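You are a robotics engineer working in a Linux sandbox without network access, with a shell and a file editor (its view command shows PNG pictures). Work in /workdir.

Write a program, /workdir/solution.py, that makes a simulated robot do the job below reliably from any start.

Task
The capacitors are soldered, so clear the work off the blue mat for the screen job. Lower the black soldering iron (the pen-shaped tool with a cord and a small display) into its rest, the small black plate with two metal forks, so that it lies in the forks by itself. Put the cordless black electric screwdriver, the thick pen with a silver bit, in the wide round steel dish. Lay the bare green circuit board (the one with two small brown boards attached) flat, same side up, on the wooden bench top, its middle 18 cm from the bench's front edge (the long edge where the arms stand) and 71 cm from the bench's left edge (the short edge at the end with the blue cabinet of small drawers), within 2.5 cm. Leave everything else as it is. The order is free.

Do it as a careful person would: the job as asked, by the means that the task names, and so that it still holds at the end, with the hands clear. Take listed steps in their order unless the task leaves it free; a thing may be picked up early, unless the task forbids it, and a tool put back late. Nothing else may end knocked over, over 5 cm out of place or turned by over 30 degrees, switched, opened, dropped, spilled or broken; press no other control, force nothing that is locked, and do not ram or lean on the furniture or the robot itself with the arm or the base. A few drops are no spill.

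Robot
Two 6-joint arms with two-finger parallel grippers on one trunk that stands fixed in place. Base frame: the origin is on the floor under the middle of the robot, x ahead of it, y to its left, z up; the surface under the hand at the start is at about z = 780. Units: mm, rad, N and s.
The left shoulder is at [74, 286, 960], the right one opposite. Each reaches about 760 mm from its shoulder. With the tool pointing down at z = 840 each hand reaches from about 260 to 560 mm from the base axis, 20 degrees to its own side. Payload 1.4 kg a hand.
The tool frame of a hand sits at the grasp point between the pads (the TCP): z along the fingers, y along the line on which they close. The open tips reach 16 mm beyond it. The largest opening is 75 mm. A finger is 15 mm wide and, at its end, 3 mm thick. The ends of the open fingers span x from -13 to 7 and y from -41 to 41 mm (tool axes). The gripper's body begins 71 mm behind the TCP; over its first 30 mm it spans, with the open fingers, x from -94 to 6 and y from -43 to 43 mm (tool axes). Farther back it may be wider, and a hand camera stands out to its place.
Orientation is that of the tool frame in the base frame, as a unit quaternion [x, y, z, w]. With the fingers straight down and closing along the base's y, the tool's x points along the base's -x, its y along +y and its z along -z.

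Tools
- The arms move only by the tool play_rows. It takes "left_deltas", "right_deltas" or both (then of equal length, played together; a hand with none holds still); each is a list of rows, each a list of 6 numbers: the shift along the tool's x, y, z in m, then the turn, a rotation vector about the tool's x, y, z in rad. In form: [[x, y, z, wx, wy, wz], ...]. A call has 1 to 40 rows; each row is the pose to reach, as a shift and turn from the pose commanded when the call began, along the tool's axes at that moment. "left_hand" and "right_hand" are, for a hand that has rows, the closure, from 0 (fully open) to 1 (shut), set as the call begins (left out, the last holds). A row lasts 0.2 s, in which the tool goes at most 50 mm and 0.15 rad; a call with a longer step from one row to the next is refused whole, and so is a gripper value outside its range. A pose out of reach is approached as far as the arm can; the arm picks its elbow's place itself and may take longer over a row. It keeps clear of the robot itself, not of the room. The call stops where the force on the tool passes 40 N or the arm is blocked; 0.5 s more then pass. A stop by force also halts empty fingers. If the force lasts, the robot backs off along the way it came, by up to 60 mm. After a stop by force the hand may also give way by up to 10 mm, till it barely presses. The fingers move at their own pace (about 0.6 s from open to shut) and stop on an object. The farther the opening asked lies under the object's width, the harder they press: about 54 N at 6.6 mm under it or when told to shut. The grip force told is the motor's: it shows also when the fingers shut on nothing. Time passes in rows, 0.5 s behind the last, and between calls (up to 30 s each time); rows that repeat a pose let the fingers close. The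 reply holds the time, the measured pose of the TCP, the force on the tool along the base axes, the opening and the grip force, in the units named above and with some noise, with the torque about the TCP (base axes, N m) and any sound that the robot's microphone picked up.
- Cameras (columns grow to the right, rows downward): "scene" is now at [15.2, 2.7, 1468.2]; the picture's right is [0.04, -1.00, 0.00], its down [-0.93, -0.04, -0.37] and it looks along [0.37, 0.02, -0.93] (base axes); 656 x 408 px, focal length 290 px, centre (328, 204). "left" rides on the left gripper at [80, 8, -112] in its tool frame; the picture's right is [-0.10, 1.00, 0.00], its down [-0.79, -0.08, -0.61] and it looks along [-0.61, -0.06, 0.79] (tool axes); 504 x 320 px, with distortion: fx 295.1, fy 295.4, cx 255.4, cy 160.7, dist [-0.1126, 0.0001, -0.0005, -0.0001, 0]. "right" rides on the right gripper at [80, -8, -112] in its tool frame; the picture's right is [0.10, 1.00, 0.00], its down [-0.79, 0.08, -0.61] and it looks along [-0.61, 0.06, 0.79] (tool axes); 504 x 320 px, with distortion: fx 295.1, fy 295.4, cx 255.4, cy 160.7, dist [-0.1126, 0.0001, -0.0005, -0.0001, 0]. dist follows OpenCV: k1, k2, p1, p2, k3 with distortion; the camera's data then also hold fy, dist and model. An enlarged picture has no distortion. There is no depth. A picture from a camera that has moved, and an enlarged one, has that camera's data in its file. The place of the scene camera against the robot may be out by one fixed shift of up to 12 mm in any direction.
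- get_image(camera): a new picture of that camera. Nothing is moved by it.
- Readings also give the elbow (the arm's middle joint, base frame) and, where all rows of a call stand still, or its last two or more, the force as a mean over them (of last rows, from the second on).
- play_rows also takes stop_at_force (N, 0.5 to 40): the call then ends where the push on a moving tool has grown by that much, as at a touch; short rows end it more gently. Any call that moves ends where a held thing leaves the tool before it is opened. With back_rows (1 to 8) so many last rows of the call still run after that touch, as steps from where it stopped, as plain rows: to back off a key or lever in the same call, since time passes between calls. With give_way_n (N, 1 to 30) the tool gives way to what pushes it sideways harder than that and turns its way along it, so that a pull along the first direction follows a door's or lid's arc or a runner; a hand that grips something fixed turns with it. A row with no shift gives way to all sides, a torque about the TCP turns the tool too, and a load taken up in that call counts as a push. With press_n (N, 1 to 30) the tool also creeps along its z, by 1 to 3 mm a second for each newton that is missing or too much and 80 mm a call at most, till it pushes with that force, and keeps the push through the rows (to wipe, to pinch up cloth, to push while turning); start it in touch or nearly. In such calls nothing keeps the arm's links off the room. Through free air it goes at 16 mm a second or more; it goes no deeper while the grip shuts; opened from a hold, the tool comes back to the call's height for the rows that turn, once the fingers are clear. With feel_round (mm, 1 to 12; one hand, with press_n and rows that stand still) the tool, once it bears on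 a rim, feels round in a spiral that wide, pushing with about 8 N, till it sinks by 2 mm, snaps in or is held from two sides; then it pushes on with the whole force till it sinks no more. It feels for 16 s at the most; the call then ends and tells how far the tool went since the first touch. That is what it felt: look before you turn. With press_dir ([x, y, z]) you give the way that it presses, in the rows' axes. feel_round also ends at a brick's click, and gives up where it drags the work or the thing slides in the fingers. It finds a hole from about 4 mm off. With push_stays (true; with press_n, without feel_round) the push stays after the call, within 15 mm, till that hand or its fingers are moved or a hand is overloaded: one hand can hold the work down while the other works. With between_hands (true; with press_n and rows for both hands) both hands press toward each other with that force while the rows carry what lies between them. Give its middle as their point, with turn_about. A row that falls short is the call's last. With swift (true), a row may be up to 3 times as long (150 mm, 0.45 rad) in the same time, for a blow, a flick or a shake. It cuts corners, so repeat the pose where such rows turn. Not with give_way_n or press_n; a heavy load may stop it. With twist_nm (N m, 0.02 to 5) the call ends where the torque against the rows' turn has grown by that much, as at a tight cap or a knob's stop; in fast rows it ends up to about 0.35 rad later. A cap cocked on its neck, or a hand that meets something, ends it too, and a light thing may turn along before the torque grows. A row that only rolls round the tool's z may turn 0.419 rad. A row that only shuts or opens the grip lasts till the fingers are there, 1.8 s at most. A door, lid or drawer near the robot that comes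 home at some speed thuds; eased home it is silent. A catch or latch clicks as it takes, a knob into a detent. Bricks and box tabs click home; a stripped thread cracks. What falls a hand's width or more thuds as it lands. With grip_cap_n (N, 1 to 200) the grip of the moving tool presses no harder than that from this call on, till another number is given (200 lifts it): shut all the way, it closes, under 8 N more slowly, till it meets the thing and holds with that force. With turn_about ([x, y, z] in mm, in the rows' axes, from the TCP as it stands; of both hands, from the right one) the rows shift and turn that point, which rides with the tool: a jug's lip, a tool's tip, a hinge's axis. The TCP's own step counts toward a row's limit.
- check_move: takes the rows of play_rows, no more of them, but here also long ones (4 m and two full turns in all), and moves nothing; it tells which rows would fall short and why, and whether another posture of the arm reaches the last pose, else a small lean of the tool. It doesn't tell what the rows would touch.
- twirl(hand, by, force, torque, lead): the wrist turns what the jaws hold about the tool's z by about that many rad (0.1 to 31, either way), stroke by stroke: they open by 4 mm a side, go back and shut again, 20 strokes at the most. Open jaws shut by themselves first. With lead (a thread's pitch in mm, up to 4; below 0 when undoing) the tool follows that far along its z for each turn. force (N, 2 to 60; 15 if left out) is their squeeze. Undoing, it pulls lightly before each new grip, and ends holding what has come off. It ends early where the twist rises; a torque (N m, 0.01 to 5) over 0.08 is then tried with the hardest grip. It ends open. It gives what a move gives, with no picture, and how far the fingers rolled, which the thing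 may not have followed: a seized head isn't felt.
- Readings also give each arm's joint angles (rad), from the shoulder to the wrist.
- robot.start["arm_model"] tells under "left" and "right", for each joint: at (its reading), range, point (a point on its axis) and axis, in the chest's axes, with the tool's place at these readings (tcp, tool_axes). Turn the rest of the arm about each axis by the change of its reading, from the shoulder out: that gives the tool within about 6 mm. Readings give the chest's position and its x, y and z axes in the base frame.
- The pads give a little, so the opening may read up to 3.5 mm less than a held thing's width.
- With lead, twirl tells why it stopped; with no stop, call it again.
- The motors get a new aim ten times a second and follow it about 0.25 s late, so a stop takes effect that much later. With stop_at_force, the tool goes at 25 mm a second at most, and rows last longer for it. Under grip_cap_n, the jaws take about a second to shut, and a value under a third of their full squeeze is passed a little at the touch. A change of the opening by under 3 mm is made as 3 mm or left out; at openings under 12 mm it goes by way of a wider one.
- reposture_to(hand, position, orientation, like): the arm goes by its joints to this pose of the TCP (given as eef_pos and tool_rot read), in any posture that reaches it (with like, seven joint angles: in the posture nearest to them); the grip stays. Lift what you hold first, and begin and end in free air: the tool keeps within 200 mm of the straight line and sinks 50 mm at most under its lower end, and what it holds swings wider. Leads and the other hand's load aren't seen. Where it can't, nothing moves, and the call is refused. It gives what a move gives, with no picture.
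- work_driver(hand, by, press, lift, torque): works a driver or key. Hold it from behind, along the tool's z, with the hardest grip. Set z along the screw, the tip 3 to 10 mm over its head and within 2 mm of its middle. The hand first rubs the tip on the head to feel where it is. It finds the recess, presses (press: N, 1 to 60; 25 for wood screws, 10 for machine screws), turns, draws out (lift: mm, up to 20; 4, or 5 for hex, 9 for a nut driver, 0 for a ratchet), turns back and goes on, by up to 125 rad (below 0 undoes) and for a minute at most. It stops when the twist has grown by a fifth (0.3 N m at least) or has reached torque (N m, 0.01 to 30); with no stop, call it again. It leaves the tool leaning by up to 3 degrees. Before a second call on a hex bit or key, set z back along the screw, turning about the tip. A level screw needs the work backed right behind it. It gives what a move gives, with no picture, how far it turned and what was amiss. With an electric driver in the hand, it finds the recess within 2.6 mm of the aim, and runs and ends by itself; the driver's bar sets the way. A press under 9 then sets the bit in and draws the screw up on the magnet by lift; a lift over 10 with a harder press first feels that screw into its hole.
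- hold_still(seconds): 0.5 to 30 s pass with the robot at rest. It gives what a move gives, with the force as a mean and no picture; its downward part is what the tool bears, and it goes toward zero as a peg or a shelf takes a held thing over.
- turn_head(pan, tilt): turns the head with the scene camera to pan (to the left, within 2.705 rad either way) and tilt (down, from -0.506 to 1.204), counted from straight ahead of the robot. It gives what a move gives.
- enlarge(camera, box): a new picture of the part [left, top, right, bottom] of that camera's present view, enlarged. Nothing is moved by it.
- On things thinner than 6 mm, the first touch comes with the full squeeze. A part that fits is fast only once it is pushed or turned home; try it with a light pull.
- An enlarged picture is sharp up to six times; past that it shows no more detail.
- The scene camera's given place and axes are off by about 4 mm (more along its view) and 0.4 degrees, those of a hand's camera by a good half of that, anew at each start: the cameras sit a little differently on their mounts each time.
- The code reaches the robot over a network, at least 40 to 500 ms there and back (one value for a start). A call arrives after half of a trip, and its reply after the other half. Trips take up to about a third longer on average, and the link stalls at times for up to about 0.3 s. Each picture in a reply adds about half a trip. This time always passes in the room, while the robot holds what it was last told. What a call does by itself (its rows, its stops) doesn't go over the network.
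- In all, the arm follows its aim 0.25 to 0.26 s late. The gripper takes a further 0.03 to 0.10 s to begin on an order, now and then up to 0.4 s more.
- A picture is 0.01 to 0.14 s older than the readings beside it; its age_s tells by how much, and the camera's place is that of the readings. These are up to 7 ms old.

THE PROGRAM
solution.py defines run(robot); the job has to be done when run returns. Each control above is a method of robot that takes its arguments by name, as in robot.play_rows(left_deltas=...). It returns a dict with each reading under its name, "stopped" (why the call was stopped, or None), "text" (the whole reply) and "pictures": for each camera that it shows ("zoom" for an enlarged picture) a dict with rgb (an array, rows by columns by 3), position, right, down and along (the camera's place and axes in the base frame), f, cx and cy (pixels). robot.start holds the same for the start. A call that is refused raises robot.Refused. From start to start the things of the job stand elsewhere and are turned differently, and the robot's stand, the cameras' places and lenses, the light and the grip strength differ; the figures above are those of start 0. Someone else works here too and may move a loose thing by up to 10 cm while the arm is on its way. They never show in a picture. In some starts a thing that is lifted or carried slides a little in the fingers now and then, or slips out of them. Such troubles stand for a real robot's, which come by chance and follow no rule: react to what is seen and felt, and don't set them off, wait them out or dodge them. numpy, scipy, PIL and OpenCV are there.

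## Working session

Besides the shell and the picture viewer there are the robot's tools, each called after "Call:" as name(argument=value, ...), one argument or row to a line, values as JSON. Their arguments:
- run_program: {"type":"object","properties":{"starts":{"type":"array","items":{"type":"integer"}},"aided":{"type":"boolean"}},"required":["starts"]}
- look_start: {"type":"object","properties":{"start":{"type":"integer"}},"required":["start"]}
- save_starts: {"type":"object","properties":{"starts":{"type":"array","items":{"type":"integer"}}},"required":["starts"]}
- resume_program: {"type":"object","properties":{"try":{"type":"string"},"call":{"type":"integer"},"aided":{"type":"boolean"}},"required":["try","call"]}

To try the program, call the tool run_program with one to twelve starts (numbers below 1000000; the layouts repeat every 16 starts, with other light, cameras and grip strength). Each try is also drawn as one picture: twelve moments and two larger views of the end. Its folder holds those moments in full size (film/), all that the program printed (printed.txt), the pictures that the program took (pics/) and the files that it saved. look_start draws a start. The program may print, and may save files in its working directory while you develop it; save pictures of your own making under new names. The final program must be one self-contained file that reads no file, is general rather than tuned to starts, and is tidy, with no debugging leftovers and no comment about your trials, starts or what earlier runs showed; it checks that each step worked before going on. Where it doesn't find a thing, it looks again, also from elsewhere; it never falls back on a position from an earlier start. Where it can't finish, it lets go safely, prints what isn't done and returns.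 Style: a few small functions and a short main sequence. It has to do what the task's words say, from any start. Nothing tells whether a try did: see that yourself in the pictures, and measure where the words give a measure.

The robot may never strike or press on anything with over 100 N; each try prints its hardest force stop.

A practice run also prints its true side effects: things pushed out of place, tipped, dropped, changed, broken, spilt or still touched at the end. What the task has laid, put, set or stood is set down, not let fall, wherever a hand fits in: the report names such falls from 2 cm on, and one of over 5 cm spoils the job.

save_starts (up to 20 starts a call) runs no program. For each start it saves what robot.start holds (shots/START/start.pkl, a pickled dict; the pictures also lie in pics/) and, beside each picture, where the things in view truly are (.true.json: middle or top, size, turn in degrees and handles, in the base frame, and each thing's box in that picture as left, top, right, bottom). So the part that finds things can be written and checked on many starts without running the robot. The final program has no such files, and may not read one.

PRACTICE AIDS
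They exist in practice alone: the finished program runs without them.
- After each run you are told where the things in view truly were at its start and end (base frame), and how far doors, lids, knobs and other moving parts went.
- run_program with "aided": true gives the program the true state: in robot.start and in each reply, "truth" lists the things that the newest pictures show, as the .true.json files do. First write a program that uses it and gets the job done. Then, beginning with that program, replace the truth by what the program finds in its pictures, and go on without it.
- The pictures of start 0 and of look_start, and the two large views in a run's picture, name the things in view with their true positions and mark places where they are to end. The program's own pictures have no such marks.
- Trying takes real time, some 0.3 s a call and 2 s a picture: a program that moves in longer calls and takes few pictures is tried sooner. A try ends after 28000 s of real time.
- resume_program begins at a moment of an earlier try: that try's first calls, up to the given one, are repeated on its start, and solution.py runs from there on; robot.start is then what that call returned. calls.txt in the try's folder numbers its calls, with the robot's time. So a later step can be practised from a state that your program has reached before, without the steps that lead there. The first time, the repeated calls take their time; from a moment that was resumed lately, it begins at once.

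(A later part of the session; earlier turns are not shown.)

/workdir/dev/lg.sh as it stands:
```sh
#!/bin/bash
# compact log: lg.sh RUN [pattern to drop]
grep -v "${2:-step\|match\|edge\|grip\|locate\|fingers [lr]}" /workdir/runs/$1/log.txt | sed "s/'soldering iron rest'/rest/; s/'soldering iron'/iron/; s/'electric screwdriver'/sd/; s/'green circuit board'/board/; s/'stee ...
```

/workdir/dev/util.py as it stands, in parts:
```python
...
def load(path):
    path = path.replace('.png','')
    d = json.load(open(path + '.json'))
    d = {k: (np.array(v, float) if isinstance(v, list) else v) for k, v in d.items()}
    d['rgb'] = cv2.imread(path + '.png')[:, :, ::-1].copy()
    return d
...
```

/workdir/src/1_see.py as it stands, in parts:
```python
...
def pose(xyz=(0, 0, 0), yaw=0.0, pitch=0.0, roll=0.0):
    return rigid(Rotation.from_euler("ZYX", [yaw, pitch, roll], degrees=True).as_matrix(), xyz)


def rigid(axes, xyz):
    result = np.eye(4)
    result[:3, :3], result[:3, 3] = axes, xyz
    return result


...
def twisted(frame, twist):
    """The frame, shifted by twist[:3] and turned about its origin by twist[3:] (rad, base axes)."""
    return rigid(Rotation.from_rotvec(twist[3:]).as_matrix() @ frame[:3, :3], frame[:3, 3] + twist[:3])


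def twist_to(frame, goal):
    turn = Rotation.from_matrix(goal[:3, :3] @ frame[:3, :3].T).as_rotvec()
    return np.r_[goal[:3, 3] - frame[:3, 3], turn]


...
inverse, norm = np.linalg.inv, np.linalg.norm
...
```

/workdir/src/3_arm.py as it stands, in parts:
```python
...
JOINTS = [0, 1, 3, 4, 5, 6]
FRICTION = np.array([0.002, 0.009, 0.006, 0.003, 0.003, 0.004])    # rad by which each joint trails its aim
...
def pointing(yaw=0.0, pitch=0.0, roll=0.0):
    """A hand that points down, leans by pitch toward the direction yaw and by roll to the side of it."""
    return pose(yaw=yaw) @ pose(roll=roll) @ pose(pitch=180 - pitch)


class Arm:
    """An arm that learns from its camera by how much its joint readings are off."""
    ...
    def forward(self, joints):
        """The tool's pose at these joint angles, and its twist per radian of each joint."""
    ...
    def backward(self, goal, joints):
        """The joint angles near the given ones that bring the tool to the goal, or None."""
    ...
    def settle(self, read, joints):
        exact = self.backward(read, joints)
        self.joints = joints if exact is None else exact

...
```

View /workdir/start0/pics/000_scene.png

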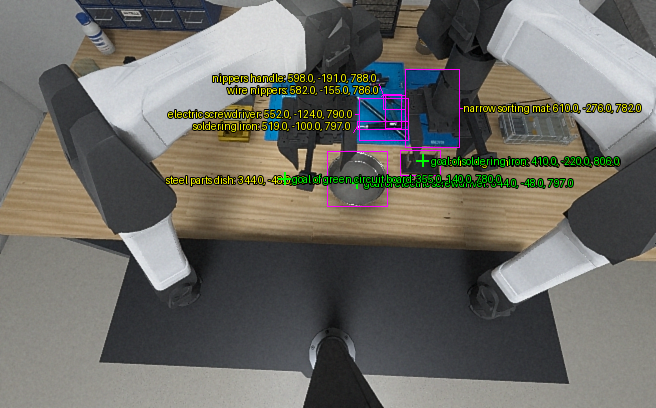

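```bash
cd /workdir; bash dev/lg.sh 010_start6 "match\|edge\|fingers [lr]\|locate" | sed -n '205,420p' | cut -c1-130
```

```text
212 step [ 566.8 -119.3 820.1] miss [-0. 0.7 0.2 0. 0.1 0.1] gap 27.80 
213 step [ 567.6 -118.9 815.3] miss [-2.6 -0.8 -5.3 -0.4 0.6 -0.2] gap 27.80 
214 step [ 568.8 -118.2 807.7] miss [-0.5 0. -1. -0.1 0.2 0.1] gap 27.80 
216 step [ 569.4 -117.1 807. ] miss [-1.1 -1.1 -0.4 0. 0.2 0.1] gap 27.80 
217 grip 0 -> 13.80
218 step [ 568.6 -118. 823.4] miss [-2.1 0.1 -6.2 -0.1 0.6 0.1] gap 13.80 
219 step [ 568.6 -118. 823.4] miss [-0. 0.2 0.3 0.1 0.1 0. ] gap 13.80 
220 step [ 568.6 -117.7 841.6] miss [ 4.5 1.5 10.4 0.7 -1.3 0.1] gap 13.80 
221 step [ 568.6 -117.7 841.6] miss [-0.6 -0.2 -1. 0. 0.2 0. ] gap 13.80 
222 step [ 568. -117.9 835.6] miss [-1.7 -0.6 -2. -0.2 0.3 0.1] gap 13.80 
223 step [ 568. -117.9 828.6] miss [-0.9 0. -0.6 -0. 0.2 0.1] gap 13.80 
224 step [ 568. -117.9 823. ] miss [-2.2 -0.5 -3.8 -0.2 0.5 0.1] gap 13.80 
225 step [ 568. -117.9 814.1] miss [ 0.7 0.8 2.4 0.1 -0.2 -0. ] gap 13.80 
226 step [ 568. -117.9 811.6] miss [-3.2 -1.4 -5.2 -0.2 0.6 0. ] gap 13.80 
227 step [ 568. -117.9 801.4] miss [ 3.5 1.2 4.9 0.3 -0.8 -0.1] gap 13.80 
228 step [ 568. -117.9 801.3] miss [ 3. 1. 4. 0.1 -0.9 0.1] gap 13.80 
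229 step [ 568. -117.9 800.3] miss [ 2.7 1.1 4.5 0.2 -0.7 0.1] gap 13.80 
230 step [ 570.7 -116.9 804.9] miss [-0.1 -0.6 0.8 0. 0. -0.2] gap 13.80 
231 grip 28 -> 27.80
232 step [ 569. -117.9 812.2] miss [-1.6 -0.3 -0.9 -0.3 0.6 0.1] gap 27.80 
233 step [ 566.4 -118.9 830. ] miss [ 0. -0.6 -0.7 0.1 -0.2 -0. ] gap 27.80 
234 step [ 566.4 -118.9 875. ] miss [ 1.8 -0.3 9.5 0.4 -0.9 0.1] gap 27.80 
235 TRUTH {iron: ([571, -98, 797], -89, 10)}
236 step [ 150. -500. 1000.] miss [-0.6 0.3 -4.4 0.2 -0.2 -0.2] gap 27.80 
236 TROUBLE it is out of reach
242 find circuit board [398.9 134.4 787. ] -61.65 0.98
242 DONE ['circuit board']
242 find soldering iron [ 579.4 -103. 789. ] -83.52 0.85
242 choose right 180 10 -8 [ 462.9 -197.5 812. ] -90.30
243 step [ 571. -149.7 877.4] miss [ 2.4 0.4 5.4 1.1 -0.7 -0.3] gap 27.80 
244 grip 28 -> 27.80
245 sight [ 572.4 -101.6 797.5] -89.32 7.57 0.75
245 choose right 180 10 -8 [ 462.9 -197.5 812. ] -90.30
246 step [ 562.9 -126.2 861.8] miss [-2.3 2.2 0. 0.6 0.3 0.5] gap 27.80 
247 step [ 565.1 -121.2 845.2] miss [-2.2 -0.2 0.3 -0.2 0.3 -0. ] gap 27.80 
248 step [ 566.5 -118. 834.4] miss [ 1.3 1.6 0.6 0. 0. -0. ] gap 27.80 
249 near [ 572.5 -101.7 797.6] -89.16 0.71
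250 step [ 567.3 -117.4 829.5] miss [ -3.7 -2.6 -10.2 -0.6 1.2 0.1] gap 27.80 
251 step [ 567.3 -117.4 829.5] miss [-1.6 -2.2 -3.1 -0.2 0.4 0. ] gap 27.80 
252 step [ 566.9 -118.8 821.5] miss [-6.4 -2.8 -8.9 -0.6 1.2 -0. ] gap 27.80 
253 step [ 569.6 -116.9 810.5] miss [ 1.7 1.5 6.1 0.3 -1. -0.2] gap 27.80 
254 step [ 569.6 -116.9 810.7] miss [ 2.2 -0. 1.9 0.1 -0.6 0. ] gap 27.80 
255 step [ 570.3 -116.4 807.7] miss [-2.3 -0.6 -3. -0.2 0.7 -0. ] gap 27.80 
256 TRUTH {iron: ([569, -98, 796], -90, 10)}
257 step [ 569. -115.8 805.2] miss [-1. -1.1 -0.3 0.1 0.2 0. ] gap 27.80 
258 grip 0 -> 14.00
259 step [ 570. -115.8 824.1] miss [ 0.4 -0.6 3.9 0.3 -0.1 -0. ] gap 14.00 
260 step [ 570.4 -116.4 845.9] miss [-0.4 -0.4 0.6 -0. -0.2 -0. ] gap 14.00 
261 step [ 570.1 -116.8 841.5] miss [-1.4 -0.9 -5.2 -0.2 0.6 -0.1] gap 14.00 
262 step [ 570.1 -116.8 831.3] miss [-0.8 -0.4 -0.5 -0.1 0.4 0. ] gap 14.00 
263 step [ 570.1 -116.8 825.8] miss [-2.2 -1.8 -4.9 -0.2 0.7 -0.1] gap 14.00 
264 step [ 570.1 -116.8 815.9] miss [-0. 1.1 1.9 0.1 -0.3 -0. ] gap 14.00 
265 step [ 570.1 -116.8 812.8] miss [ 2.5 -0.2 0.8 0.3 -0.6 -0.1] gap 14.00 
266 step [ 570.1 -116.8 808.6] miss [-1.5 -0.4 2. 0. 0.3 0.2] gap 14.00 
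267 step [ 570.1 -116.8 805.6] miss [ 0.4 0.2 0.2 0.2 0. -0.2] gap 14.00 
268 step [ 570.1 -116.8 800.8] miss [ 0.3 -0.2 4.3 0.1 0.1 0. ] gap 14.00 
269 step [ 570.1 -116.8 800.1] miss [ 0.2 -0.4 4.5 0.1 -0.6 -0.1] gap 14.00 
270 step [ 570.1 -116.8 799.7] miss [-0.3 0.6 4.6 0.1 -0.4 0.1] gap 13.80 
271 step [ 569.7 -116.2 804.3] miss [ 0.7 0. 0.9 0. 0. -0. ] gap 13.80 
272 grip 28 -> 27.80
273 step [ 569.3 -116.2 809.9] miss [-0. -0.2 -1.9 0. 0.3 0. ] gap 27.80 
274 step [ 566.7 -117. 827.7] miss [-3.6 -2. -9.8 -0.4 0.9 0.2] gap 27.80 
275 step [ 566.7 -117. 872.7] miss [ 1. -0.6 13.2 0.7 -1.1 -0.2] gap 27.80 
276 TRUTH {iron: ([570, -97, 796], -90, 10), sd: ([602, -125, 790], -135, 0)}
277 step [ 150. -500. 1000.] miss [-2.2 3.1 -0.5 -0.1 0.5 -0.4] gap 27.80 
277 TROUBLE it is out of reach
283 find circuit board [398.9 134.4 787. ] -61.60 0.97
283 DONE ['circuit board']
283 find soldering iron [ 578.9 -101.4 789. ] -84.50 0.86
283 choose right 180 10 -8 [ 462.8 -197.5 812. ] -90.28
284 step [ 569.7 -147.9 877.4] miss [ 3. -2.7 4.2 0.5 -0.7 -0.5] gap 27.80 
285 grip 28 -> 27.80
286 sight [572. -99.9 797.6] -90.06 7.05 0.78
286 choose right 180 10 -8 [ 462.8 -197.5 812. ] -90.28
287 step [ 562.2 -125. 861.7] miss [-2.7 0.6 -1.3 0.4 0.3 0.4] gap 27.80 
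288 step [ 564.4 -119.9 845.1] miss [ 0.5 0.9 -0. -0.1 -0. -0.1] gap 27.80 
289 step [ 565.9 -116.5 834.3] miss [-0.3 1.2 -1.9 -0.2 0.1 0.1] gap 27.80 
290 near [ 572. -100. 797.7] -89.91 0.82
291 step [ 566.7 -115.9 829.4] miss [-0.8 -0.4 -2. -0.1 0.3 0.2] gap 27.80 
292 step [ 566.8 -115.9 822.6] miss [ -3.9 -2.1 -10.7 -0.7 0.9 0. ] gap 27.80 
293 step [ 569.6 -114.8 808.3] miss [ 0.7 -0.2 1.6 0.1 -0.2 -0.2] gap 27.80 
294 step [ 569.7 -114.7 807.7] miss [ 0.4 0.1 0.5 -0. -0.1 0.3] gap 27.80 
296 step [ 571.3 -113.8 808.6] miss [-1.1 -0.7 -0.3 -0. 0.1 0.1] gap 27.80 
297 grip 0 -> 13.80
298 step [ 570.9 -114.1 825.8] miss [-0.2 0.1 1.2 -0. -0.2 -0. ] gap 13.80 
299 step [ 570.6 -114. 845. ] miss [ 1.9 -0.2 4.9 0.3 -0.6 -0.1] gap 13.80 
300 step [ 570.6 -114. 845. ] miss [-2.4 -0.8 -4. -0.2 0.5 0.1] gap 13.80 
301 step [ 568.2 -114.8 836. ] miss [ -5.4 -0.2 -12. -0.7 1.3 0.2] gap 13.80 
302 step [ 568.2 -114.8 819. ] miss [ 1.4 0.9 3.4 0.2 -0.3 -0. ] gap 13.80 
303 step [ 568.2 -114.8 817.4] miss [-0.9 -1.3 -2.6 -0.1 0.3 -0.1] gap 13.80 
304 step [ 568.2 -114.8 809.8] miss [ 1.5 2.2 3.8 0.2 -0.4 -0. ] gap 13.80 
305 step [ 568.2 -114.8 808.6] miss [ 0.6 0.2 -0.7 -0. -0.2 -0. ] gap 13.80 
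306 step [ 568.2 -114.8 802.9] miss [ 0.5 0.8 4.1 -0. -0.3 0.1] gap 13.80 
307 step [ 568.2 -114.8 802. ] miss [ 0.7 0.2 4.8 0.2 -0.3 -0. ] gap 13.80 
308 step [ 568.2 -114.8 801.8] miss [ 1.1 0.2 4.4 0.2 -0.3 -0. ] gap 13.80 
309 step [ 569.3 -114.6 806.2] miss [-0.2 -0.3 1.2 -0.1 -0.1 -0.1] gap 13.80 
310 grip 28 -> 27.80
311 step [ 568.7 -115.3 812.4] miss [-2.1 -1.1 -5.8 -0.4 0.6 0. ] gap 27.80 
312 step [ 566.1 -116.3 830.2] miss [ 0.9 0.2 -1.5 -0. 0. 0.4] gap 27.80 
313 step [ 566.1 -116.3 875.2] miss [ 1.1 0. 9.4 0.7 -1.2 -0. ] gap 27.80 
314 TRUTH {iron: ([569, -96, 796], -90, 10)}
315 step [ 150. -500. 1000.] miss [-1.4 1.6 2.2 -0.2 -0.1 -0.1] gap 27.80 
315 TROUBLE it is out of reach
321 find circuit board [398.9 134.4 787. ] -61.62 0.97
321 DONE ['circuit board']
321 find soldering iron [ 577.4 -100.8 789. ] -84.64 0.85
321 choose right 180 10 -8 [ 462.8 -197.5 812. ] -90.25
322 step [ 568.1 -147.3 877.4] miss [ 0.8 0.4 6.2 0.2 -0.7 0.1] gap 27.80 
323 grip 28 -> 27.80
324 sight [570.7 -99.3 797.4] -90.09 7.02 0.80
324 choose right 180 10 -8 [ 462.8 -197.5 812. ] -90.25
325 step [ 561.7 -124.4 861.5] miss [-3.8 -1. -0.9 0.4 0.3 0.1] gap 27.80 
326 step [ 563.8 -119.3 844.9] miss [ 2.8 0.3 -1.7 0.2 -0.1 -0.1] gap 27.80 
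327 step [ 565.1 -116. 834.1] miss [-1.3 -3.3 -6. -0.7 0.7 0. ] gap 27.80 
328 near [570.9 -99.4 797.4] -89.92 0.79
329 step [ 565.9 -115.3 829.2] miss [-1.1 -0.9 -0.2 -0.5 0.3 0.1] gap 27.80 
330 step [ 565.7 -115.8 824.1] miss [-1.8 -2. -6.3 -0.4 0.6 -0. ] gap 27.80 
331 step [ 567.6 -114.8 813.6] miss [-0.3 0.9 -3.9 -0.1 -0.1 -0.2] gap 27.80 
332 step [ 568.7 -114.2 807.4] miss [ 1. 0.2 -2.2 -0.2 -0.1 0.1] gap 27.80 
334 step [ 570.8 -113.1 805.6] miss [ 0.1 -0.7 -1.2 -0. 0.2 0.1] gap 27.80 
335 grip 0 -> 14.00
336 step [ 571.2 -113.6 822.5] miss [-1.4 -0.6 -3. 0.2 0.5 0.1] gap 14.00 
337 step [ 569.8 -114.2 837.4] miss [-1.2 0.3 -1.6 -0.1 0.1 0.1] gap 14.00 
338 step [ 568.6 -113.9 830.8] miss [-0.5 -0.6 -2.5 -0.2 0.2 -0.1] gap 14.00 
339 step [ 568.6 -113.9 823.3] miss [0.9 0.8 2.7 0.3 0.1 0.2] gap 14.00 
340 step [ 568.6 -113.9 821. ] miss [-3.4 -1.1 -7.8 -0.2 1.1 0.3] gap 14.00 
341 step [ 568.6 -113.9 808.2] miss [ 0.4 1. 2.2 0.2 0.1 -0.1] gap 14.00 
342 step [ 568.6 -113.9 805.3] miss [-1. -0.2 -0.1 0.2 -0.2 0.1] gap 13.80 
343 step [ 568.6 -113.9 800.2] miss [ 0.8 0.1 5.7 0.1 -0.4 0.2] gap 13.80 
344 step [ 568.6 -113.9 800.9] miss [ 2.1 1.5 3.1 0.2 -0.7 -0. ] gap 13.80 
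345 step [ 568.6 -113.9 799. ] miss [ 3. 0.2 4.6 0.3 -0.6 -0. ] gap 13.80 
346 step [ 571.6 -113.7 803.6] miss [ 0.1 0.4 0.1 -0. -0. 0. ] gap 13.80 
347 grip 28 -> 27.80
348 step [ 570.4 -114.1 809.7] miss [ 2. 1. -1.1 0.1 -0.2 -0. ] gap 27.80 
349 step [ 568.1 -115.1 827.6] miss [ 0. 0.6 4.1 0.1 -0.2 0.2] gap 27.80 
350 step [ 568.1 -115.1 872.6] miss [ 0.8 -0.1 0.5 0.2 -0.4 -0.1] gap 27.80 
351 TRUTH {iron: ([571, -94, 796], -89, 10), sd: ([602, -124, 790], -135, 0)}
352 step [ 150. -500. 1000.] miss [-0.2 1.9 0.5 -0.2 -0.2 -0. ] gap 27.80 
352 TROUBLE it is out of reach
358 find circuit board [398.9 134.4 787. ] -61.62 0.97
358 DONE ['circuit board']
358 find soldering iron [579.1 -99.1 789. ] -84.29 0.85
358 choose right 180 10 -8 [ 462.9 -197.5 812. ] -90.31
359 step [ 570.1 -145.6 877.4] miss [ 2. -2.5 4.1 0.3 -0.8 -0.2] gap 27.80 
360 grip 28 -> 27.80
361 sight [572.6 -97.7 796.9] -90.03 7.49 0.77
361 choose right 180 10 -8 [ 462.9 -197.5 812. ] -90.31
362 step [ 562.8 -122.3 861.2] miss [-0.8 -0.5 0.1 0.2 -0.1 0.4] gap 27.80 
363 step [ 565. -117.3 844.5] miss [ 0.4 -0.2 -0.6 0.1 0.3 0.1] gap 27.80 
364 step [ 566.5 -114.1 833.8] miss [-1.5 -0.5 -4.6 -0.3 0.6 -0.1] gap 27.80 
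365 near [572.6 -97.8 797. ] -89.78 0.76
366 step [ 567.3 -113.5 828.9] miss [-2.2 -0.2 -5. -0.1 0.5 0. ] gap 27.80 
367 step [ 567.3 -113.5 828.9] miss [-1.2 -0.4 -1.3 -0.2 0.2 0.2] gap 27.80 
368 step [ 567. -113.6 822.7] miss [-1.4 -0.3 -4. -0.2 0.2 -0.2] gap 27.80 
369 step [ 568.8 -113. 814.3] miss [ 1.8 0.3 2. 0.1 -0.4 -0.1] gap 27.80 
370 step [ 569.5 -112.8 810.9] miss [-0.7 0. -2.4 -0.2 0.1 0. ] gap 27.80 
371 step [ 570.3 -112.5 807.1] miss [ 2.4 0.9 1.1 0.2 -0.5 0.1] gap 27.80 
373 step [ 574. -110.5 808.4] miss [-1.4 -1. -0.5 0.1 0.1 0. ] gap 27.80 
374 grip 0 -> 13.80
375 step [ 573.4 -111.5 826.2] miss [-2.9 -1.3 -2.2 0. 0.3 0.1] gap 13.80 
376 step [ 570.6 -112.8 842.1] miss [ 6. 1.9 18.1 1.1 -1.9 -0.2] gap 13.80 
377 step [ 570.6 -112.8 842.1] miss [-3.6 -1.4 -2.1 -0.3 0.7 0.2] gap 13.80 
378 step [ 566.9 -114.1 835. ] miss [ 0.4 -0.2 -0.6 0. 0.2 -0.1] gap 13.80 
379 step [ 566.9 -114.1 829.4] miss [-1. -1. -1.3 -0.2 0.6 0. ] gap 13.80 
380 step [ 566.9 -114.1 823.2] miss [-2.4 -1.1 -7.5 -0.2 0.6 0. ] gap 13.80 
381 step [ 566.9 -114.1 810.7] miss [-0.3 0.6 -0.5 -0.3 -0.3 -0. ] gap 13.80 
382 step [ 566.9 -114.1 805.2] miss [ 0.4 -0.2 4.4 -0.3 -0.2 -0. ] gap 13.80 
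383 step [ 566.9 -114.1 804.5] miss [-0.2 -0.4 3.4 -0.1 -0.2 0.2] gap 13.80 
384 step [ 566.9 -114.1 802.9] miss [-0.2 -0.3 4.5 -0.2 -0.2 0.2] gap 13.80 
385 step [ 566.7 -114.5 807.4] miss [ 0.3 -0.3 0.4 -0.1 -0.1 -0.2] gap 13.80 
386 grip 28 -> 27.80
387 step [ 567.5 -114.4 813.2] miss [-0.6 0.2 -4. 0.1 0.4 0. ] gap 27.80 
388 step [ 565. -115.2 831. ] miss [ 0.6 0.3 -4.4 0.1 0.2 0.1] gap 27.80 
389 step [ 565. -115.2 876. ] miss [ 3.4 1. 12.4 1. -1.6 -0. ] gap 27.80 
390 TRUTH {iron: ([568, -96, 796], -89, 10), sd: ([602, -125, 790], -135, 0)}
391 step [ 150. -500. 1000.] miss [-2. -0.8 1. 0.3 0.1 -0.1] gap 27.80 
391 TROUBLE it is out of reach
397 find circuit board [398.9 134.4 787. ] -61.63 0.97
397 DONE ['circuit board']
397 find screwdriver [ 604.3 -127.5 789.5] -135.05 0.78
397 choose right 180 16 0 [329.4 -39.1 821.2] -135.05
398 step [ 560.8 -170.9 877.6] miss [ 2.3 -0.8 2.3 0.7 -0.3 -0.6] gap 27.80 
399 grip 32 -> 31.90
400 sight [ 605.2 -126.7 789.3] -136.09 1.49 0.73
400 choose right 180 19 0 [329.7 -39.5 821.2] -136.09
401 step [ 570.8 -160.1 850.7] miss [-2.2 1.2 2.7 0.2 0.3 0.5] gap 31.90 
402 step [ 577.4 -153.7 835.8] miss [ 0.1 2.2 -0.6 0.3 -0.1 0.1] gap 31.90 
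403 step [ 581.6 -149.6 826.1] miss [-3.9 0.5 -1. 0.2 0.5 0.1] gap 31.90 
404 near [ 605.7 -127.1 789.3] -134.98 0.56
405 step [ 584. -149.1 821.5] miss [ 2.6 2.7 4.2 0.2 -0.6 -0.3] gap 31.90 
406 step [ 584. -149.1 821.5] miss [ 2.3 1.1 2.8 0.2 -0.7 0.3] gap 31.90 
407 step [ 586.7 -147.2 819.3] miss [ 0.1 0.4 4.8 0.2 -0.4 0.3] gap 31.90 
408 step [ 586.8 -147.1 819. ] miss [ 0.6 0.8 4.8 0.1 -0.1 0. ] gap 31.90 
409 step [ 587.4 -146.4 823.8] miss [-0.2 0.3 -0.1 -0.2 0.1 0.1] gap 31.90 
410 grip 32 -> 31.90
411 step [ 585.7 -147.6 830.3] miss [ 0.8 0.3 -5.1 -0. 0.1 -0.1] gap 31.90 
412 step [ 581.9 -151.5 847.5] miss [ -7. -1.1 -17.2 -0.7 2.1 0.3] gap 31.90 
413 step [ 581.9 -151.5 892.5] miss [-0.7 -0.6 9.9 0.2 -1.2 -0.1] gap 31.90 
414 TRUTH {iron: ([572, -95, 797], -88, 10)}
415 step [ 150. -500. 1000.] miss [-0.1 4. 0. -0.1 -0. 0. ] gap 31.90 
415 TROUBLE the fingers met something on their way down
421 find circuit board [398.9 134.4 787. ] -61.61 0.97
421 DONE ['circuit board']
421 find screwdriver [ 604.4 -127.5 789.5] -134.90 0.75
421 choose right 180 16 0 [329.3 -39. 821.2] -134.90
422 step [ 561. -171. 877.6] miss [ 1.9 -0.7 3.1 -0.4 -0.6 -0.7] gap 31.90 
423 grip 32 -> 31.90
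424 sight [ 605.3 -126.9 789.2] -135.81 1.16 0.70
424 choose right 180 19 0 [329.6 -39.4 821.2] -135.81
425 step [ 570.8 -160.7 850.3] miss [-2.6 -0.7 2.2 -0.1 0.2 0.3] gap 31.90 
426 step [ 577.4 -154.2 835.4] miss [-0.4 -1.7 -4.8 -0. 0.2 0.2] gap 31.90 
427 step [ 581.7 -150. 825.8] miss [ 0.6 1.4 -0. 0.3 -0. -0.3] gap 31.90 
428 TRUTH {iron: ([572, -94, 797], -88, 10)}
428 near [ 605.6 -127.1 789.1] -134.94 0.53
429 step [ 583.8 -149.2 821.2] miss [ 0.2 1.9 3.4 0.3 -0.1 -0.3] gap 31.90 
430 step [ 584.8 -146.7 819.6] miss [-0.4 0.4 4.9 0. -0.2 0.3] gap 31.90 
```

```bash
cd /workdir; cat dev/off.py dev/t8.py dev/raw.py; python3 dev/raw.py 010_start6 28 34 58 64 97 103 143 153
```

```text
import sys,json,glob,time,pickle; sys.path.insert(0,'/workdir/dev')
from util import load
LOG=SHOW=lambda *a:None
for f in sorted(glob.glob('/workdir/src/*.py')): exec(open(f).read())
np.set_printoptions(precision=2,suppress=True,linewidth=200)
STARTS=[0,1,2,3,4,5,6,7,8,9,13,15]
def truth(i): return {t['name']:t for t in json.load(open(f'/workdir/runs/005_start{i}/truth.json'))}
def draw(view,items,k=2,crop=None):
    im=cv2.resize(view.rgb.clip(0,255).astype(np.uint8)[:,:,::-1],None,fx=k,fy=k,interpolation=cv2.INTER_CUBIC)
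    hid=cv2.resize(view.hidden,None,fx=k,fy=k,interpolation=cv2.INTER_NEAREST)
    cv2.drawContours(im,cv2.findContours(hid,cv2.RETR_LIST,cv2.CHAIN_APPROX_SIMPLE)[0],-1,(255,0,255),1)
    for shape,frame in items:
        for p in (view.pixels(shape.outline(frame,view))+0.5)*k-0.5:
            if abs(p).max()<1e4: cv2.circle(im,(int(round(p[0])),int(round(p[1]))),1,(0,0,255),-1)
    return im
def tiles(i,sl=slice(0,4)):
    g=white_balance(load(f'/workdir/runs/005_start{i}/pics/000_scene'))
    return [View(p,g,camera_pose(p)) for p in map(load,sorted(glob.glob(f'/workdir/runs/005_start{i}/pics/*zoom.png'))[sl])]
def calibrated(i):
    "scene views (4 tiles + 3 zooms) shifted into the true frame by the mat"
    import os
    V=tiles(i,slice(0,7)); T=truth(i); o=np.array(T['green circuit board']['centre'])-[560,37,789]
    fn=f'/workdir/v/cam{i}.npy'
    if not os.path.exists(fn):
        m,s=search(MAT,V[:4],np.array([20,20,20,.01,.01,5]),count=1)
        y=(yaw_of(m)+90)%180-90
        np.save(fn,pose([622+o[0],4+o[1],MAT.height])@inverse(pose(m[:3,3],y))@V[0].camera)
    for v in V: v.camera=np.load(fn)@inverse(tiles0[i])@v.camera
    return V,T,o
class _T0(dict):
    def __missing__(s,i):
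        s[i]=tiles(i,slice(0,1))[0].camera; return s[i]
tiles0=_T0()
def hands(i,side):
    fs=sorted(glob.glob(f'/workdir/runs/005_start{i}/pics/*_{side}.png')); g=white_balance(load(fs[1]))
    return [View(p,g,camera_pose(p)) for p in map(load,fs)]
exec(open('/workdir/dev/off.py').read())
LOG=lambda *a: print(*a) if a[0] in('choose',) else None
class R: pass
r=R(); r.start=pickle.load(open('/workdir/shots/0/start.pkl','rb'))
arms=[Arm(r,'right'),Arm(r,'left')]
for i in STARTS:
    V,T,o=calibrated(i); b=Bench(r); b.views=V[:4]; b.spot=np.array([355,140])+o[:2]
    b.found={DISH:pose([*T['steel parts dish']['centre'][:2],TOP]),REST:pose([410+o[0],-220+o[1],TOP],-90)}
    print(i,o,b.found[DISH][:2,3],wood_edge(V[:4], pose((450, -400, TOP), 90), 800, 400).ravel())
    for job,f in zip(JOBS,(pose([560+o[0],37+o[1],787],-55),pose([519+o[0],-100+o[1],797],-89,-7.8),pose([552+o[0],-124+o[1],790],-135))):
        t=time.time()
        try:
            a,g,goal=choose_grip(arms,b,job,f); print('      q',a.joints_for(f@job.hold(*g)),a.joints_for(goal@job.hold(*g[:2],0)),'%.1fs'%(time.time()-t))
        except Trouble as e: print(e)
print(arms[0].range.T,arms[1].range.T)
import sys
for l in open(f'/workdir/runs/{sys.argv[1]}/raw.txt'):
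    n,side,d,p,q,j,F,gap,gf,st,t=eval(l)[:11]
    if any(int(a)<=n<=int(b) for a,b in zip(sys.argv[2::2],sys.argv[3::2])): print(n,side[0],[round(v*1000,1) for v in d[:3]],p,j[:2]+j[3:],F,gap,gf,t)
28 r [-1.4, 0.1, -1.3] [590.4, 62.2, 827.4] [0.588, 1.126, 0.859, 0.387, 1.541, 0.044] [-5.3, -3.5, 0.7] 37.0 0.2 47.2
29 r [0.0, 0.0, 0.0] [591.9, 62.8, 827.7] [0.586, 1.127, 0.855, 0.384, 1.538, 0.042] [-7.5, -5.2, -0.5] 21.9 29.4 49.9
30 r [-23.4, 1.7, -21.7] [586.9, 60.9, 839.0] [0.59, 1.115, 0.819, 0.459, 1.538, 0.042] [-7.3, -4.4, -1.1] 0.0 21.9 52.3
31 r [0.0, -0.0, -0.0] [586.8, 61.1, 839.1] [0.59, 1.115, 0.819, 0.459, 1.538, 0.042] [-4.3, -2.7, -0.5] 0.0 21.9 53.4
32 r [0.0, 0.0, 0.0] [588.2, 61.7, 842.7] [0.588, 1.117, 0.806, 0.464, 1.536, 0.042] [3.0, 1.2, 0.7] 37.0 0.0 54.8
33 r [-3.5, 0.4, -9.5] [582.5, 57.4, 835.3] [0.588, 1.105, 0.845, 0.463, 1.536, 0.042] [6.9, 3.7, -0.2] 37.0 0.1 56.2
34 r [-12.4, 1.4, -25.5] [575.1, 53.9, 864.9] [0.59, 0.993, 0.955, 0.431, 1.539, 0.042] [7.7, 5.2, 0.1] 37.0 0.2 58.0
58 r [-1.3, 1.2, 0.2] [594.3, 59.5, 828.0] [0.578, 1.222, 0.637, 0.569, 1.527, 0.047] [5.5, 2.6, 0.6] 37.0 0.0 98.9
59 r [0.0, 0.0, 0.0] [594.2, 59.5, 827.6] [0.578, 1.222, 0.639, 0.567, 1.529, 0.047] [-1.8, -0.7, 1.1] 21.9 29.5 101.7
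60 r [-21.3, 2.1, -20.9] [591.4, 57.0, 841.7] [0.578, 1.225, 0.564, 0.66, 1.529, 0.047] [-1.8, -0.8, -1.7] 21.9 29.6 103.4
61 r [-4.9, 1.0, -1.0] [594.4, 59.2, 840.9] [0.578, 1.23, 0.565, 0.637, 1.525, 0.047] [10.4, 7.2, -1.2] 21.9 29.6 104.6
62 r [-21.9, 2.2, -17.5] [591.9, 57.8, 853.5] [0.579, 1.22, 0.536, 0.686, 1.531, 0.049] [13.2, 8.6, -0.7] 21.9 29.5 106.2
63 r [-8.4, 0.9, -11.5] [579.0, 49.9, 848.4] [0.578, 1.206, 0.553, 0.747, 1.529, 0.049] [9.8, 6.4, -0.3] 21.9 30.1 107.8
64 r [4.4, -0.4, 5.2] [580.4, 51.0, 842.6] [0.579, 1.206, 0.576, 0.716, 1.529, 0.049] [10.1, 6.6, -1.1] 21.9 29.5 109.1
97 r [0.0, -0.1, -0.0] [576.1, 50.6, 826.8] [0.59, 1.143, 0.77, 0.567, 1.553, 0.04] [-7.5, -4.6, -0.1] 37.0 0.2 161.1
98 r [0.0, 0.0, 0.0] [578.9, 51.8, 827.1] [0.588, 1.159, 0.74, 0.578, 1.553, 0.04] [7.1, 5.0, 2.5] 21.9 29.5 163.9
99 r [-19.8, 1.7, -22.7] [575.3, 49.7, 847.2] [0.588, 1.141, 0.689, 0.66, 1.552, 0.042] [5.5, 3.1, 1.2] 0.0 24.0 165.9
100 r [0.0, -0.0, -0.0] [575.1, 49.9, 847.2] [0.588, 1.141, 0.689, 0.66, 1.552, 0.042] [4.8, 3.5, 0.7] 0.0 24.2 166.9
101 r [0.0, 0.0, 0.0] [575.7, 50.5, 850.9] [0.59, 1.138, 0.682, 0.665, 1.553, 0.042] [1.1, 0.8, 0.9] 37.0 0.0 168.4
102 r [-2.8, 0.2, -9.7] [570.6, 47.8, 849.1] [0.59, 1.108, 0.745, 0.642, 1.553, 0.042] [10.8, 5.9, 0.5] 37.0 0.1 169.8
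103 r [-2.5, -0.3, -21.2] [560.7, 40.8, 866.4] [0.59, 1.026, 0.831, 0.648, 1.553, 0.042] [10.5, 6.1, 1.4] 37.0 0.0 171.5
143 r [0.2, -0.3, 4.2] [378.6, 174.0, 826.4] [0.997, 0.869, 1.297, 0.326, 1.731, 0.382] [-2.9, -4.6, 2.2] 21.9 29.1 235.0
144 r [8.1, -3.8, 3.3] [378.9, 174.8, 825.9] [0.997, 0.869, 1.3, 0.318, 1.731, 0.382] [-2.2, -4.3, 3.0] 21.9 29.2 236.5
145 r [5.6, -2.7, 2.2] [378.6, 175.1, 825.8] [0.998, 0.867, 1.304, 0.312, 1.733, 0.382] [1.7, 4.2, 5.4] 21.9 29.0 237.7
147 r [0.8, 2.1, -0.2] [378.6, 175.1, 825.9] [0.998, 0.867, 1.306, 0.312, 1.731, 0.382] [-0.2, 0.8, 4.7] 21.9 29.5 239.1
148 r [0.0, 0.0, 0.0] [378.1, 174.2, 824.0] [0.998, 0.869, 1.306, 0.314, 1.731, 0.38] [-0.5, 0.5, 4.9] 37.0 0.0 240.6
149 r [-5.9, 4.2, -14.2] [376.3, 174.3, 825.4] [1.0, 0.86, 1.319, 0.305, 1.731, 0.382] [3.1, 5.6, 0.9] 37.0 0.1 242.0
150 r [-1.7, 0.1, -23.0] [361.5, 155.7, 829.2] [1.005, 0.805, 1.379, 0.365, 1.733, 0.389] [3.3, 4.0, -0.9] 37.0 0.1 243.7
151 r [-40.3, 9.3, -43.7] [364.0, 159.5, 883.0] [1.009, 0.731, 1.299, 0.487, 1.742, 0.391] [1.0, -0.5, -2.6] 37.0 0.1 245.7
153 r [349.3, -414.3, -454.5] [145.0, -500.0, 996.7] [-1.025, -0.236, 1.957, 1.295, 1.539, -0.97] [0.5, 1.7, -2.9] 37.0 0.0 254.0
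```

```bash
cd /workdir; cat dev/fric2.py; echo ------; cat dev/e2.py; echo -----; ls dev; diff <(sed -n '/def step/,/def move/p' src/3_arm.py) <(sed -n '/def step/,/def move/p' src_v1/3_arm.py)
```

```text
exec(open('/workdir/dev/off.py').read())
import re
class R: pass
def rows_of(run_,mode):
    r=R(); r.start=pickle.load(open('/workdir/shots/%d/start.pkl'%(int(re.findall(r'start(\d+)',run_)[0])%16),'rb'))
    arms={s:Arm(r,s) for s in('left','right')}; cmd={s:a.pose for s,a in arms.items()}; rows=[]
    for l in open(run_+'/raw.txt'):
        n,side,d,p,q,j,F,gap,gf,st,t=eval(l); a=arms[side]; d=np.array(d)
        if mode==0: cmd[side]=cmd[side]@rigid(Rotation.from_rotvec(d[3:]).as_matrix(),d[:3]*1000)
        else:
            A=a.pose[:3,:3]; cmd[side]=twisted(cmd[side],np.r_[A@d[:3]*1000,A@d[3:]])
        b=a.joints; a.settle(rigid(Rotation.from_quat(q).as_matrix(),p),np.array(j)[JOINTS])
        qc=a.backward(cmd[side],a.joints)
        rows.append([n,side=='left',*(qc-a.joints),*(a.joints-b),*F,t])
    return np.array(rows)
if __name__=='__main__':
  for mode in (0,1):
    rows=rows_of(sys.argv[1],mode)
    for left in (0,1):
        r=rows[rows[:,1]==left]
        print(mode,left,[ '%.1f+-%.1f/%.1f+-%.1f'%(lambda a,b:(a.mean(),a.std(),b.mean(),b.std()))(1000*r[r[:,8+k]>0.002,2+k],1000*r[r[:,8+k]<-0.002,2+k]) for k in range(6)])
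  np.set_printoptions(precision=1)
  for r in rows_of(sys.argv[1],0)[:75]: print(int(r[0]),int(r[1]),r[2:8]*1000,r[8:14]*1000,r[14:17])
------
exec(open('/workdir/dev/off.py').read())
import re
from scipy.optimize import least_squares
class R: pass
def seqs_raw(run_):
    r=R(); r.start=pickle.load(open('/workdir/shots/%d/start.pkl'%(int(re.findall(r'start(\d+)',run_)[0])%16),'rb'))
    arms={s:Arm(r,s) for s in('left','right')}; cmd={s:a.pose for s,a in arms.items()}; out={s:[] for s in arms}
    for l in open(run_+'/raw.txt'):
        n,side,d,p,q,j,F,gap,gf,st,t=eval(l)[:11]; a=arms[side]; d=np.array(d)
        c0=cmd[side]; cmd[side]=c0@rigid(Rotation.from_rotvec(d[3:]).as_matrix(),d[:3]*1000)
        a.settle(rigid(Rotation.from_quat(q).as_matrix(),p),np.array(j)[JOINTS])
        out[side].append(entry(a,c0,cmd[side],n))
    return list(out.values())
def entry(a,c0,c1,n):
    tw=twist_to(c0,c1); path=[a.backward(twisted(c0,tw*s),a.joints) for s in (0.5,0.8,1)]
    return [p for p in path if p is not None],a.joints.copy(),a.forward(a.joints)[1],path[-1] is not None,n
def seqs_exp(run_):
    r=R(); r.start,data=pickle.load(open(run_+'/data.pkl','rb')); a=Arm(r,'right'); c0=a.pose; out=[]
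    for n,(tag,goal,rep) in enumerate(data):
        a.note(rep); out.append(entry(a,c0,goal,n)); c0=goal
    return [out[:43],out[55:]]
W=np.array([1,1,1,150,150,150])
def res(w,S,skip=()):
    out=[]
    for s in S:
        q=None; prev=None
        for path,meas,J,ok,n in s:
            for c in path: q=c.copy() if q is None else np.clip(q,c-w,c+w)
            e=J@(meas-q)*W
            if prev is not None and ok and n not in skip: out.append(e-prev)
            prev=e if ok else None
    return np.array(out)
if __name__=='__main__':
  for name in sys.argv[1:]:
    S=seqs_exp(name) if '009' in name else seqs_raw(name)
    f=least_squares(lambda w:res(w/1000,S).ravel(),[3,10,6,5,4,4],loss='cauchy',f_scale=1.0,diff_step=0.05)
    print(name,f.x,'median abs',np.median(abs(res(f.x/1000,S)),0),'none',np.median(abs(res(np.zeros(6),S)),0), '90%',np.percentile(abs(res(f.x/1000,S)),90,axis=0))
-----
base.py
build.sh
camerr.py
e1.py
e2.py
exp1.py
fing.py
fric.py
fric2.py
hook.py
kin.py
lg.sh
off.py
raw.py
reg.py
sheet.py
t1.py
t10.py
t11.py
t12.py
t2.py
t3.py
t4.py
t5.py
t6.py
t7.py
t8.py
t9.py
util.py
12,14c12,13
<         count = min(int(max(norm(shift) / 20, norm(turn) / 0.07, norm(shift) ** 0.5 / 1.5)) + 1, 39)
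<         eased = np.sin(np.linspace(0, np.pi / 2, count + 1)[1:]) ** 2
<         stopped = self.play(np.outer([*eased, 1], np.r_[shift / 1000, turn]))
---
>         count = int(max(norm(shift) / 30, norm(turn) / 0.1)) + 1
>         stopped = self.play(np.outer(np.minimum(np.arange(1, count + 2) / count, 1), np.r_[shift / 1000, turn]))
23c22
<     def move(self, goal):
---
>     def move(self, goal, within=np.inf):
```

```bash
cd /workdir; cat > dev/fric3.py <<'EOF'
exec(open('/workdir/dev/off.py').read())
import re
class R: pass
def rows_of(run_,mode):
    r=R(); r.start=pickle.load(open('/workdir/shots/%d/start.pkl'%(int(re.findall(r'start(\d+)',run_)[0])%16),'rb'))
    arms={s:Arm(r,s) for s in('left','right')}; cmd={s:a.pose for s,a in arms.items()}; rows=[]
    for l in open(run_+'/raw.txt'):
        n,side,d,p,q,j,F,gap,gf,st,t=eval(l); a=arms[side]; d=np.array(d)
        if mode==0: cmd[side]=cmd[side]@rigid(Rotation.from_rotvec(d[3:]).as_matrix(),d[:3]*1000)
        else:
            A=a.pose[:3,:3]; cmd[side]=twisted(cmd[side],np.r_[A@d[:3]*1000,A@d[3:]])
        b=a.joints; a.settle(rigid(Rotation.from_quat(q).as_matrix(),p),np.array(j)[JOINTS])
        if st: cmd[side]=a.pose
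        qc=a.backward(cmd[side],a.joints)
        if qc is None: qc=a.joints*np.nan
        rows.append([n,side=='left',*(qc-a.joints),*(a.joints-b),*F,t,*twist_to(a.pose,cmd[side]),a.joints[2]])
    return np.array(rows)
if __name__=='__main__':
  for run_ in sys.argv[1:]:
   for mode in (0,1):
    rows=rows_of(run_,mode)
    for left in (0,1):
        r=rows[rows[:,1]==left]
        if len(r)>5: print(run_[-8:],mode,left,[ '%.1f+-%.1f/%.1f+-%.1f'%(lambda a,b:(np.nanmedian(a),np.nanstd(a),np.nanmedian(b),np.nanstd(b)))(1000*r[r[:,8+k]>0.002,2+k],1000*r[r[:,8+k]<-0.002,2+k]) for k in range(6)])
EOF
python3 dev/fric3.py runs/010_start0 runs/010_start8 runs/010_start10 runs/010_start6 2>&1 | grep -v Warn
```

```text
0_start0 0 0 ['2.4+-1.6/-2.6+-2.3', '13.5+-5.6/-11.8+-14.2', '2.4+-8.5/-5.4+-11.1', '2.0+-7.4/-2.0+-15.4', '2.3+-4.8/-3.2+-3.7', '1.8+-3.8/-1.9+-3.2']
0_start0 1 0 ['7.5+-7.8/6.7+-14.0', '7.7+-20.6/-24.3+-23.4', '-36.4+-51.9/-39.9+-66.4', '45.0+-57.4/43.8+-59.6', '2.5+-21.5/-2.9+-20.8', '17.3+-9.2/11.2+-11.2']
0_start8 0 0 ['4.4+-4.7/-3.2+-359.9', '10.4+-7.5/-6.8+-95.0', '-0.5+-10.6/0.0+-119.4', '-2.7+-158.9/-4.6+-13.7', '5.6+-4.2/-3.5+-11.9', '3.8+-5.4/-3.0+-261.5']
0_start8 0 1 ['5.2+-3.7/-3.7+-3.4', '9.4+-5.2/-12.5+-10.3', '-4.4+-8.5/-7.2+-13.0', '2.2+-10.2/-1.8+-13.2', '3.8+-6.4/-2.2+-3.1', '5.0+-4.3/-5.6+-3.1']
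0_start8 1 0 ['9.0+-12.3/-4.1+-356.6', '1.8+-22.9/-16.8+-93.8', '-1.7+-22.5/-6.2+-130.8', '15.9+-165.0/-2.1+-35.6', '24.4+-19.8/-20.2+-30.4', '1.5+-8.6/-7.9+-260.0']
0_start8 1 1 ['6.6+-3.6/-2.1+-3.5', '18.9+-8.2/4.8+-11.8', '5.0+-10.6/8.7+-10.4', '-15.8+-11.9/-16.6+-18.4', '11.4+-8.9/3.0+-3.6', '5.9+-4.4/-4.0+-3.2']
_start10 0 0 ['3.3+-2.6/-0.6+-3.6', '8.3+-12.0/-9.2+-15.3', '2.6+-12.2/4.1+-14.5', '-3.8+-13.1/-6.2+-12.8', '4.9+-5.0/-2.7+-6.0', '2.8+-4.7/-1.1+-2.9']
_start10 0 1 ['4.0+-3.3/-3.9+-2.7', '10.7+-3.3/-9.9+-8.6', '3.5+-5.7/-3.6+-4.2', '0.9+-6.5/-2.1+-4.9', '2.0+-5.1/-3.5+-4.8', '4.4+-4.4/-2.0+-3.3']
_start10 1 0 ['8.0+-9.8/2.8+-13.5', '-13.9+-17.6/-29.3+-18.4', '10.8+-31.8/13.6+-32.4', '-11.3+-40.3/-13.4+-40.3', '13.9+-26.5/-0.4+-31.4', '16.4+-9.2/11.1+-8.3']
_start10 1 1 ['2.2+-3.4/-4.5+-5.0', '24.5+-10.4/-2.1+-12.5', '-9.7+-10.9/-28.8+-9.8', '20.5+-11.1/15.1+-7.5', '4.7+-5.6/-0.9+-5.7', '4.2+-4.5/-2.0+-4.3']
0_start6 0 0 ['1.1+-2.5/-2.1+-4.9', '15.5+-13.7/0.0+-17.1', '0.1+-13.9/-7.4+-15.5', '7.8+-26.3/2.8+-22.1', '2.4+-7.7/-2.9+-6.4', '2.3+-4.1/-3.0+-4.8']
0_start6 0 1 ['-1.2+-1.5/-5.0+-2.3', '7.3+-4.3/-16.2+-14.7', '-5.3+-11.7/-11.6+-4.7', '0.2+-4.2/-1.5+-17.3', '6.3+-1.6/-3.0+-4.2', '-3.0+-2.6/-8.8+-3.2']
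0_start6 1 0 ['-2.8+-12.7/-2.8+-15.9', '41.7+-41.8/19.8+-46.3', '-37.5+-69.1/-61.5+-65.1', '40.9+-66.7/28.8+-85.4', '-3.8+-36.0/-7.5+-37.1', '0.2+-10.5/-4.0+-11.8']
0_start6 1 1 ['3.2+-1.5/-0.4+-3.4', '10.0+-4.3/-13.4+-15.6', '-3.1+-18.0/-8.7+-4.2', '1.5+-14.7/-1.1+-17.4', '10.5+-1.6/1.5+-4.2', '2.5+-2.6/-1.8+-3.0']
```

```bash
cd /workdir; cat > dev/fric4.py <<'EOF'
exec(open('/workdir/dev/off.py').read())
import re
from scipy.optimize import least_squares
class R: pass
for run_ in sys.argv[1:]:
    st0=int(re.findall(r'start(\d+)',run_)[0])
    r=R(); r.start=pickle.load(open('/workdir/shots/%d/start.pkl'%(st0%16),'rb'))
    for side in('left','right'):
        a=Arm(r,side); c0=a.pose; D=np.eye(4); rows=[]
        for l in open(run_+'/raw.txt'):
            n,s,d,p,q,j,F,gap,gf,st,t=eval(l); d=np.array(d)
            if s!=side: continue
            if st: break
            D=D@rigid(Rotation.from_rotvec(d[3:]).as_matrix(),d[:3]*1000)
            b=a.joints; a.settle(rigid(Rotation.from_quat(q).as_matrix(),p),np.array(j)[JOINTS])
            m,J=a.forward(a.joints)
            if norm(twist_to(m,c0@D)[:3])>40: break
            if norm(d[:3])>0.01: rows.append((D,m,J,np.sign(a.joints-b)*(abs(a.joints-b)>0.003)))
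        if len(rows)<8: continue
        def res(x):
            c=twisted(c0,x[:6]*[1,1,1,1e-3,1e-3,1e-3])
            return np.concatenate([(twist_to(m,c@D)-J@(s*x[6:]/1000))*[1,1,1,200,200,200] for D,m,J,s in rows])
        f=least_squares(res,np.r_[np.zeros(6),FRICTION*1000],loss='soft_l1')
        print(run_[-8:],side,len(rows),'G',f.x[:6],'to nominal',twist_to(c0,pose(c0[:3,3])@pointing())[3:]*1000,'F',f.x[6:],'rms %.1f'%res(f.x).std(),'%.1f'%res(np.r_[np.zeros(6),f.x[6:]]).std())
EOF
python3 dev/fric4.py runs/010_start0 runs/010_start8 runs/010_start10 runs/010_start6 runs/007_start1 runs/008_start1 2>&1 | grep -v Warn
```

```text
0_start0 right 44 G [-0.23  0.67 -0.28 -2.82  1.57 -0.88] to nominal [-12.  10.  -0.] F [ 2.51 14.43  3.67  3.41  3.53  2.81] rms 1.7 1.7
0_start8 left 15 G [-0.41 -0.63 -0.16  0.9   4.78  1.  ] to nominal [-4.  4.  2.] F [ 3.91 12.25  3.33  1.66  2.08  5.62] rms 1.7 2.0
0_start8 right 31 G [ 0.19 -0.09 -0.23 -1.73  2.15 -0.87] to nominal [ 0.  8. -2.] F [ 3.74 11.56  0.83  3.08  6.21  4.4 ] rms 2.5 2.6
_start10 left 14 G [-0.09 -0.93 -0.48  4.02  3.38  1.34] to nominal [ 8. -2.  4.] F [ 2.15 13.72  1.82  0.1   0.86  2.76] rms 1.3 1.5
_start10 right 34 G [-0.51  0.66 -0.59 -3.6   4.4  -0.77] to nominal [-6. -4. -2.] F [ 3.73 13.44  3.66 -0.24  5.49  2.55] rms 2.1 2.3
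0_start6 left 15 G [-1.96 -0.8  -2.63  2.3  12.07  2.05] to nominal [0. 6. 2.] F [2.65 9.28 3.93 2.43 2.91 2.61] rms 2.9 3.3
8_start1 left 13 G [-0.56 -0.46 -0.69  3.82  4.6   1.56] to nominal [ 0. -8.  4.] F [ 1.01 10.86  2.26  3.92  0.3   2.78] rms 2.4 2.8
8_start1 right 23 G [-0.15  1.03 -0.48 -2.65  1.52 -3.4 ] to nominal [-6. -4. -6.] F [ 1.59 13.02  5.93  1.96  2.43  3.01] rms 2.6 2.7
```

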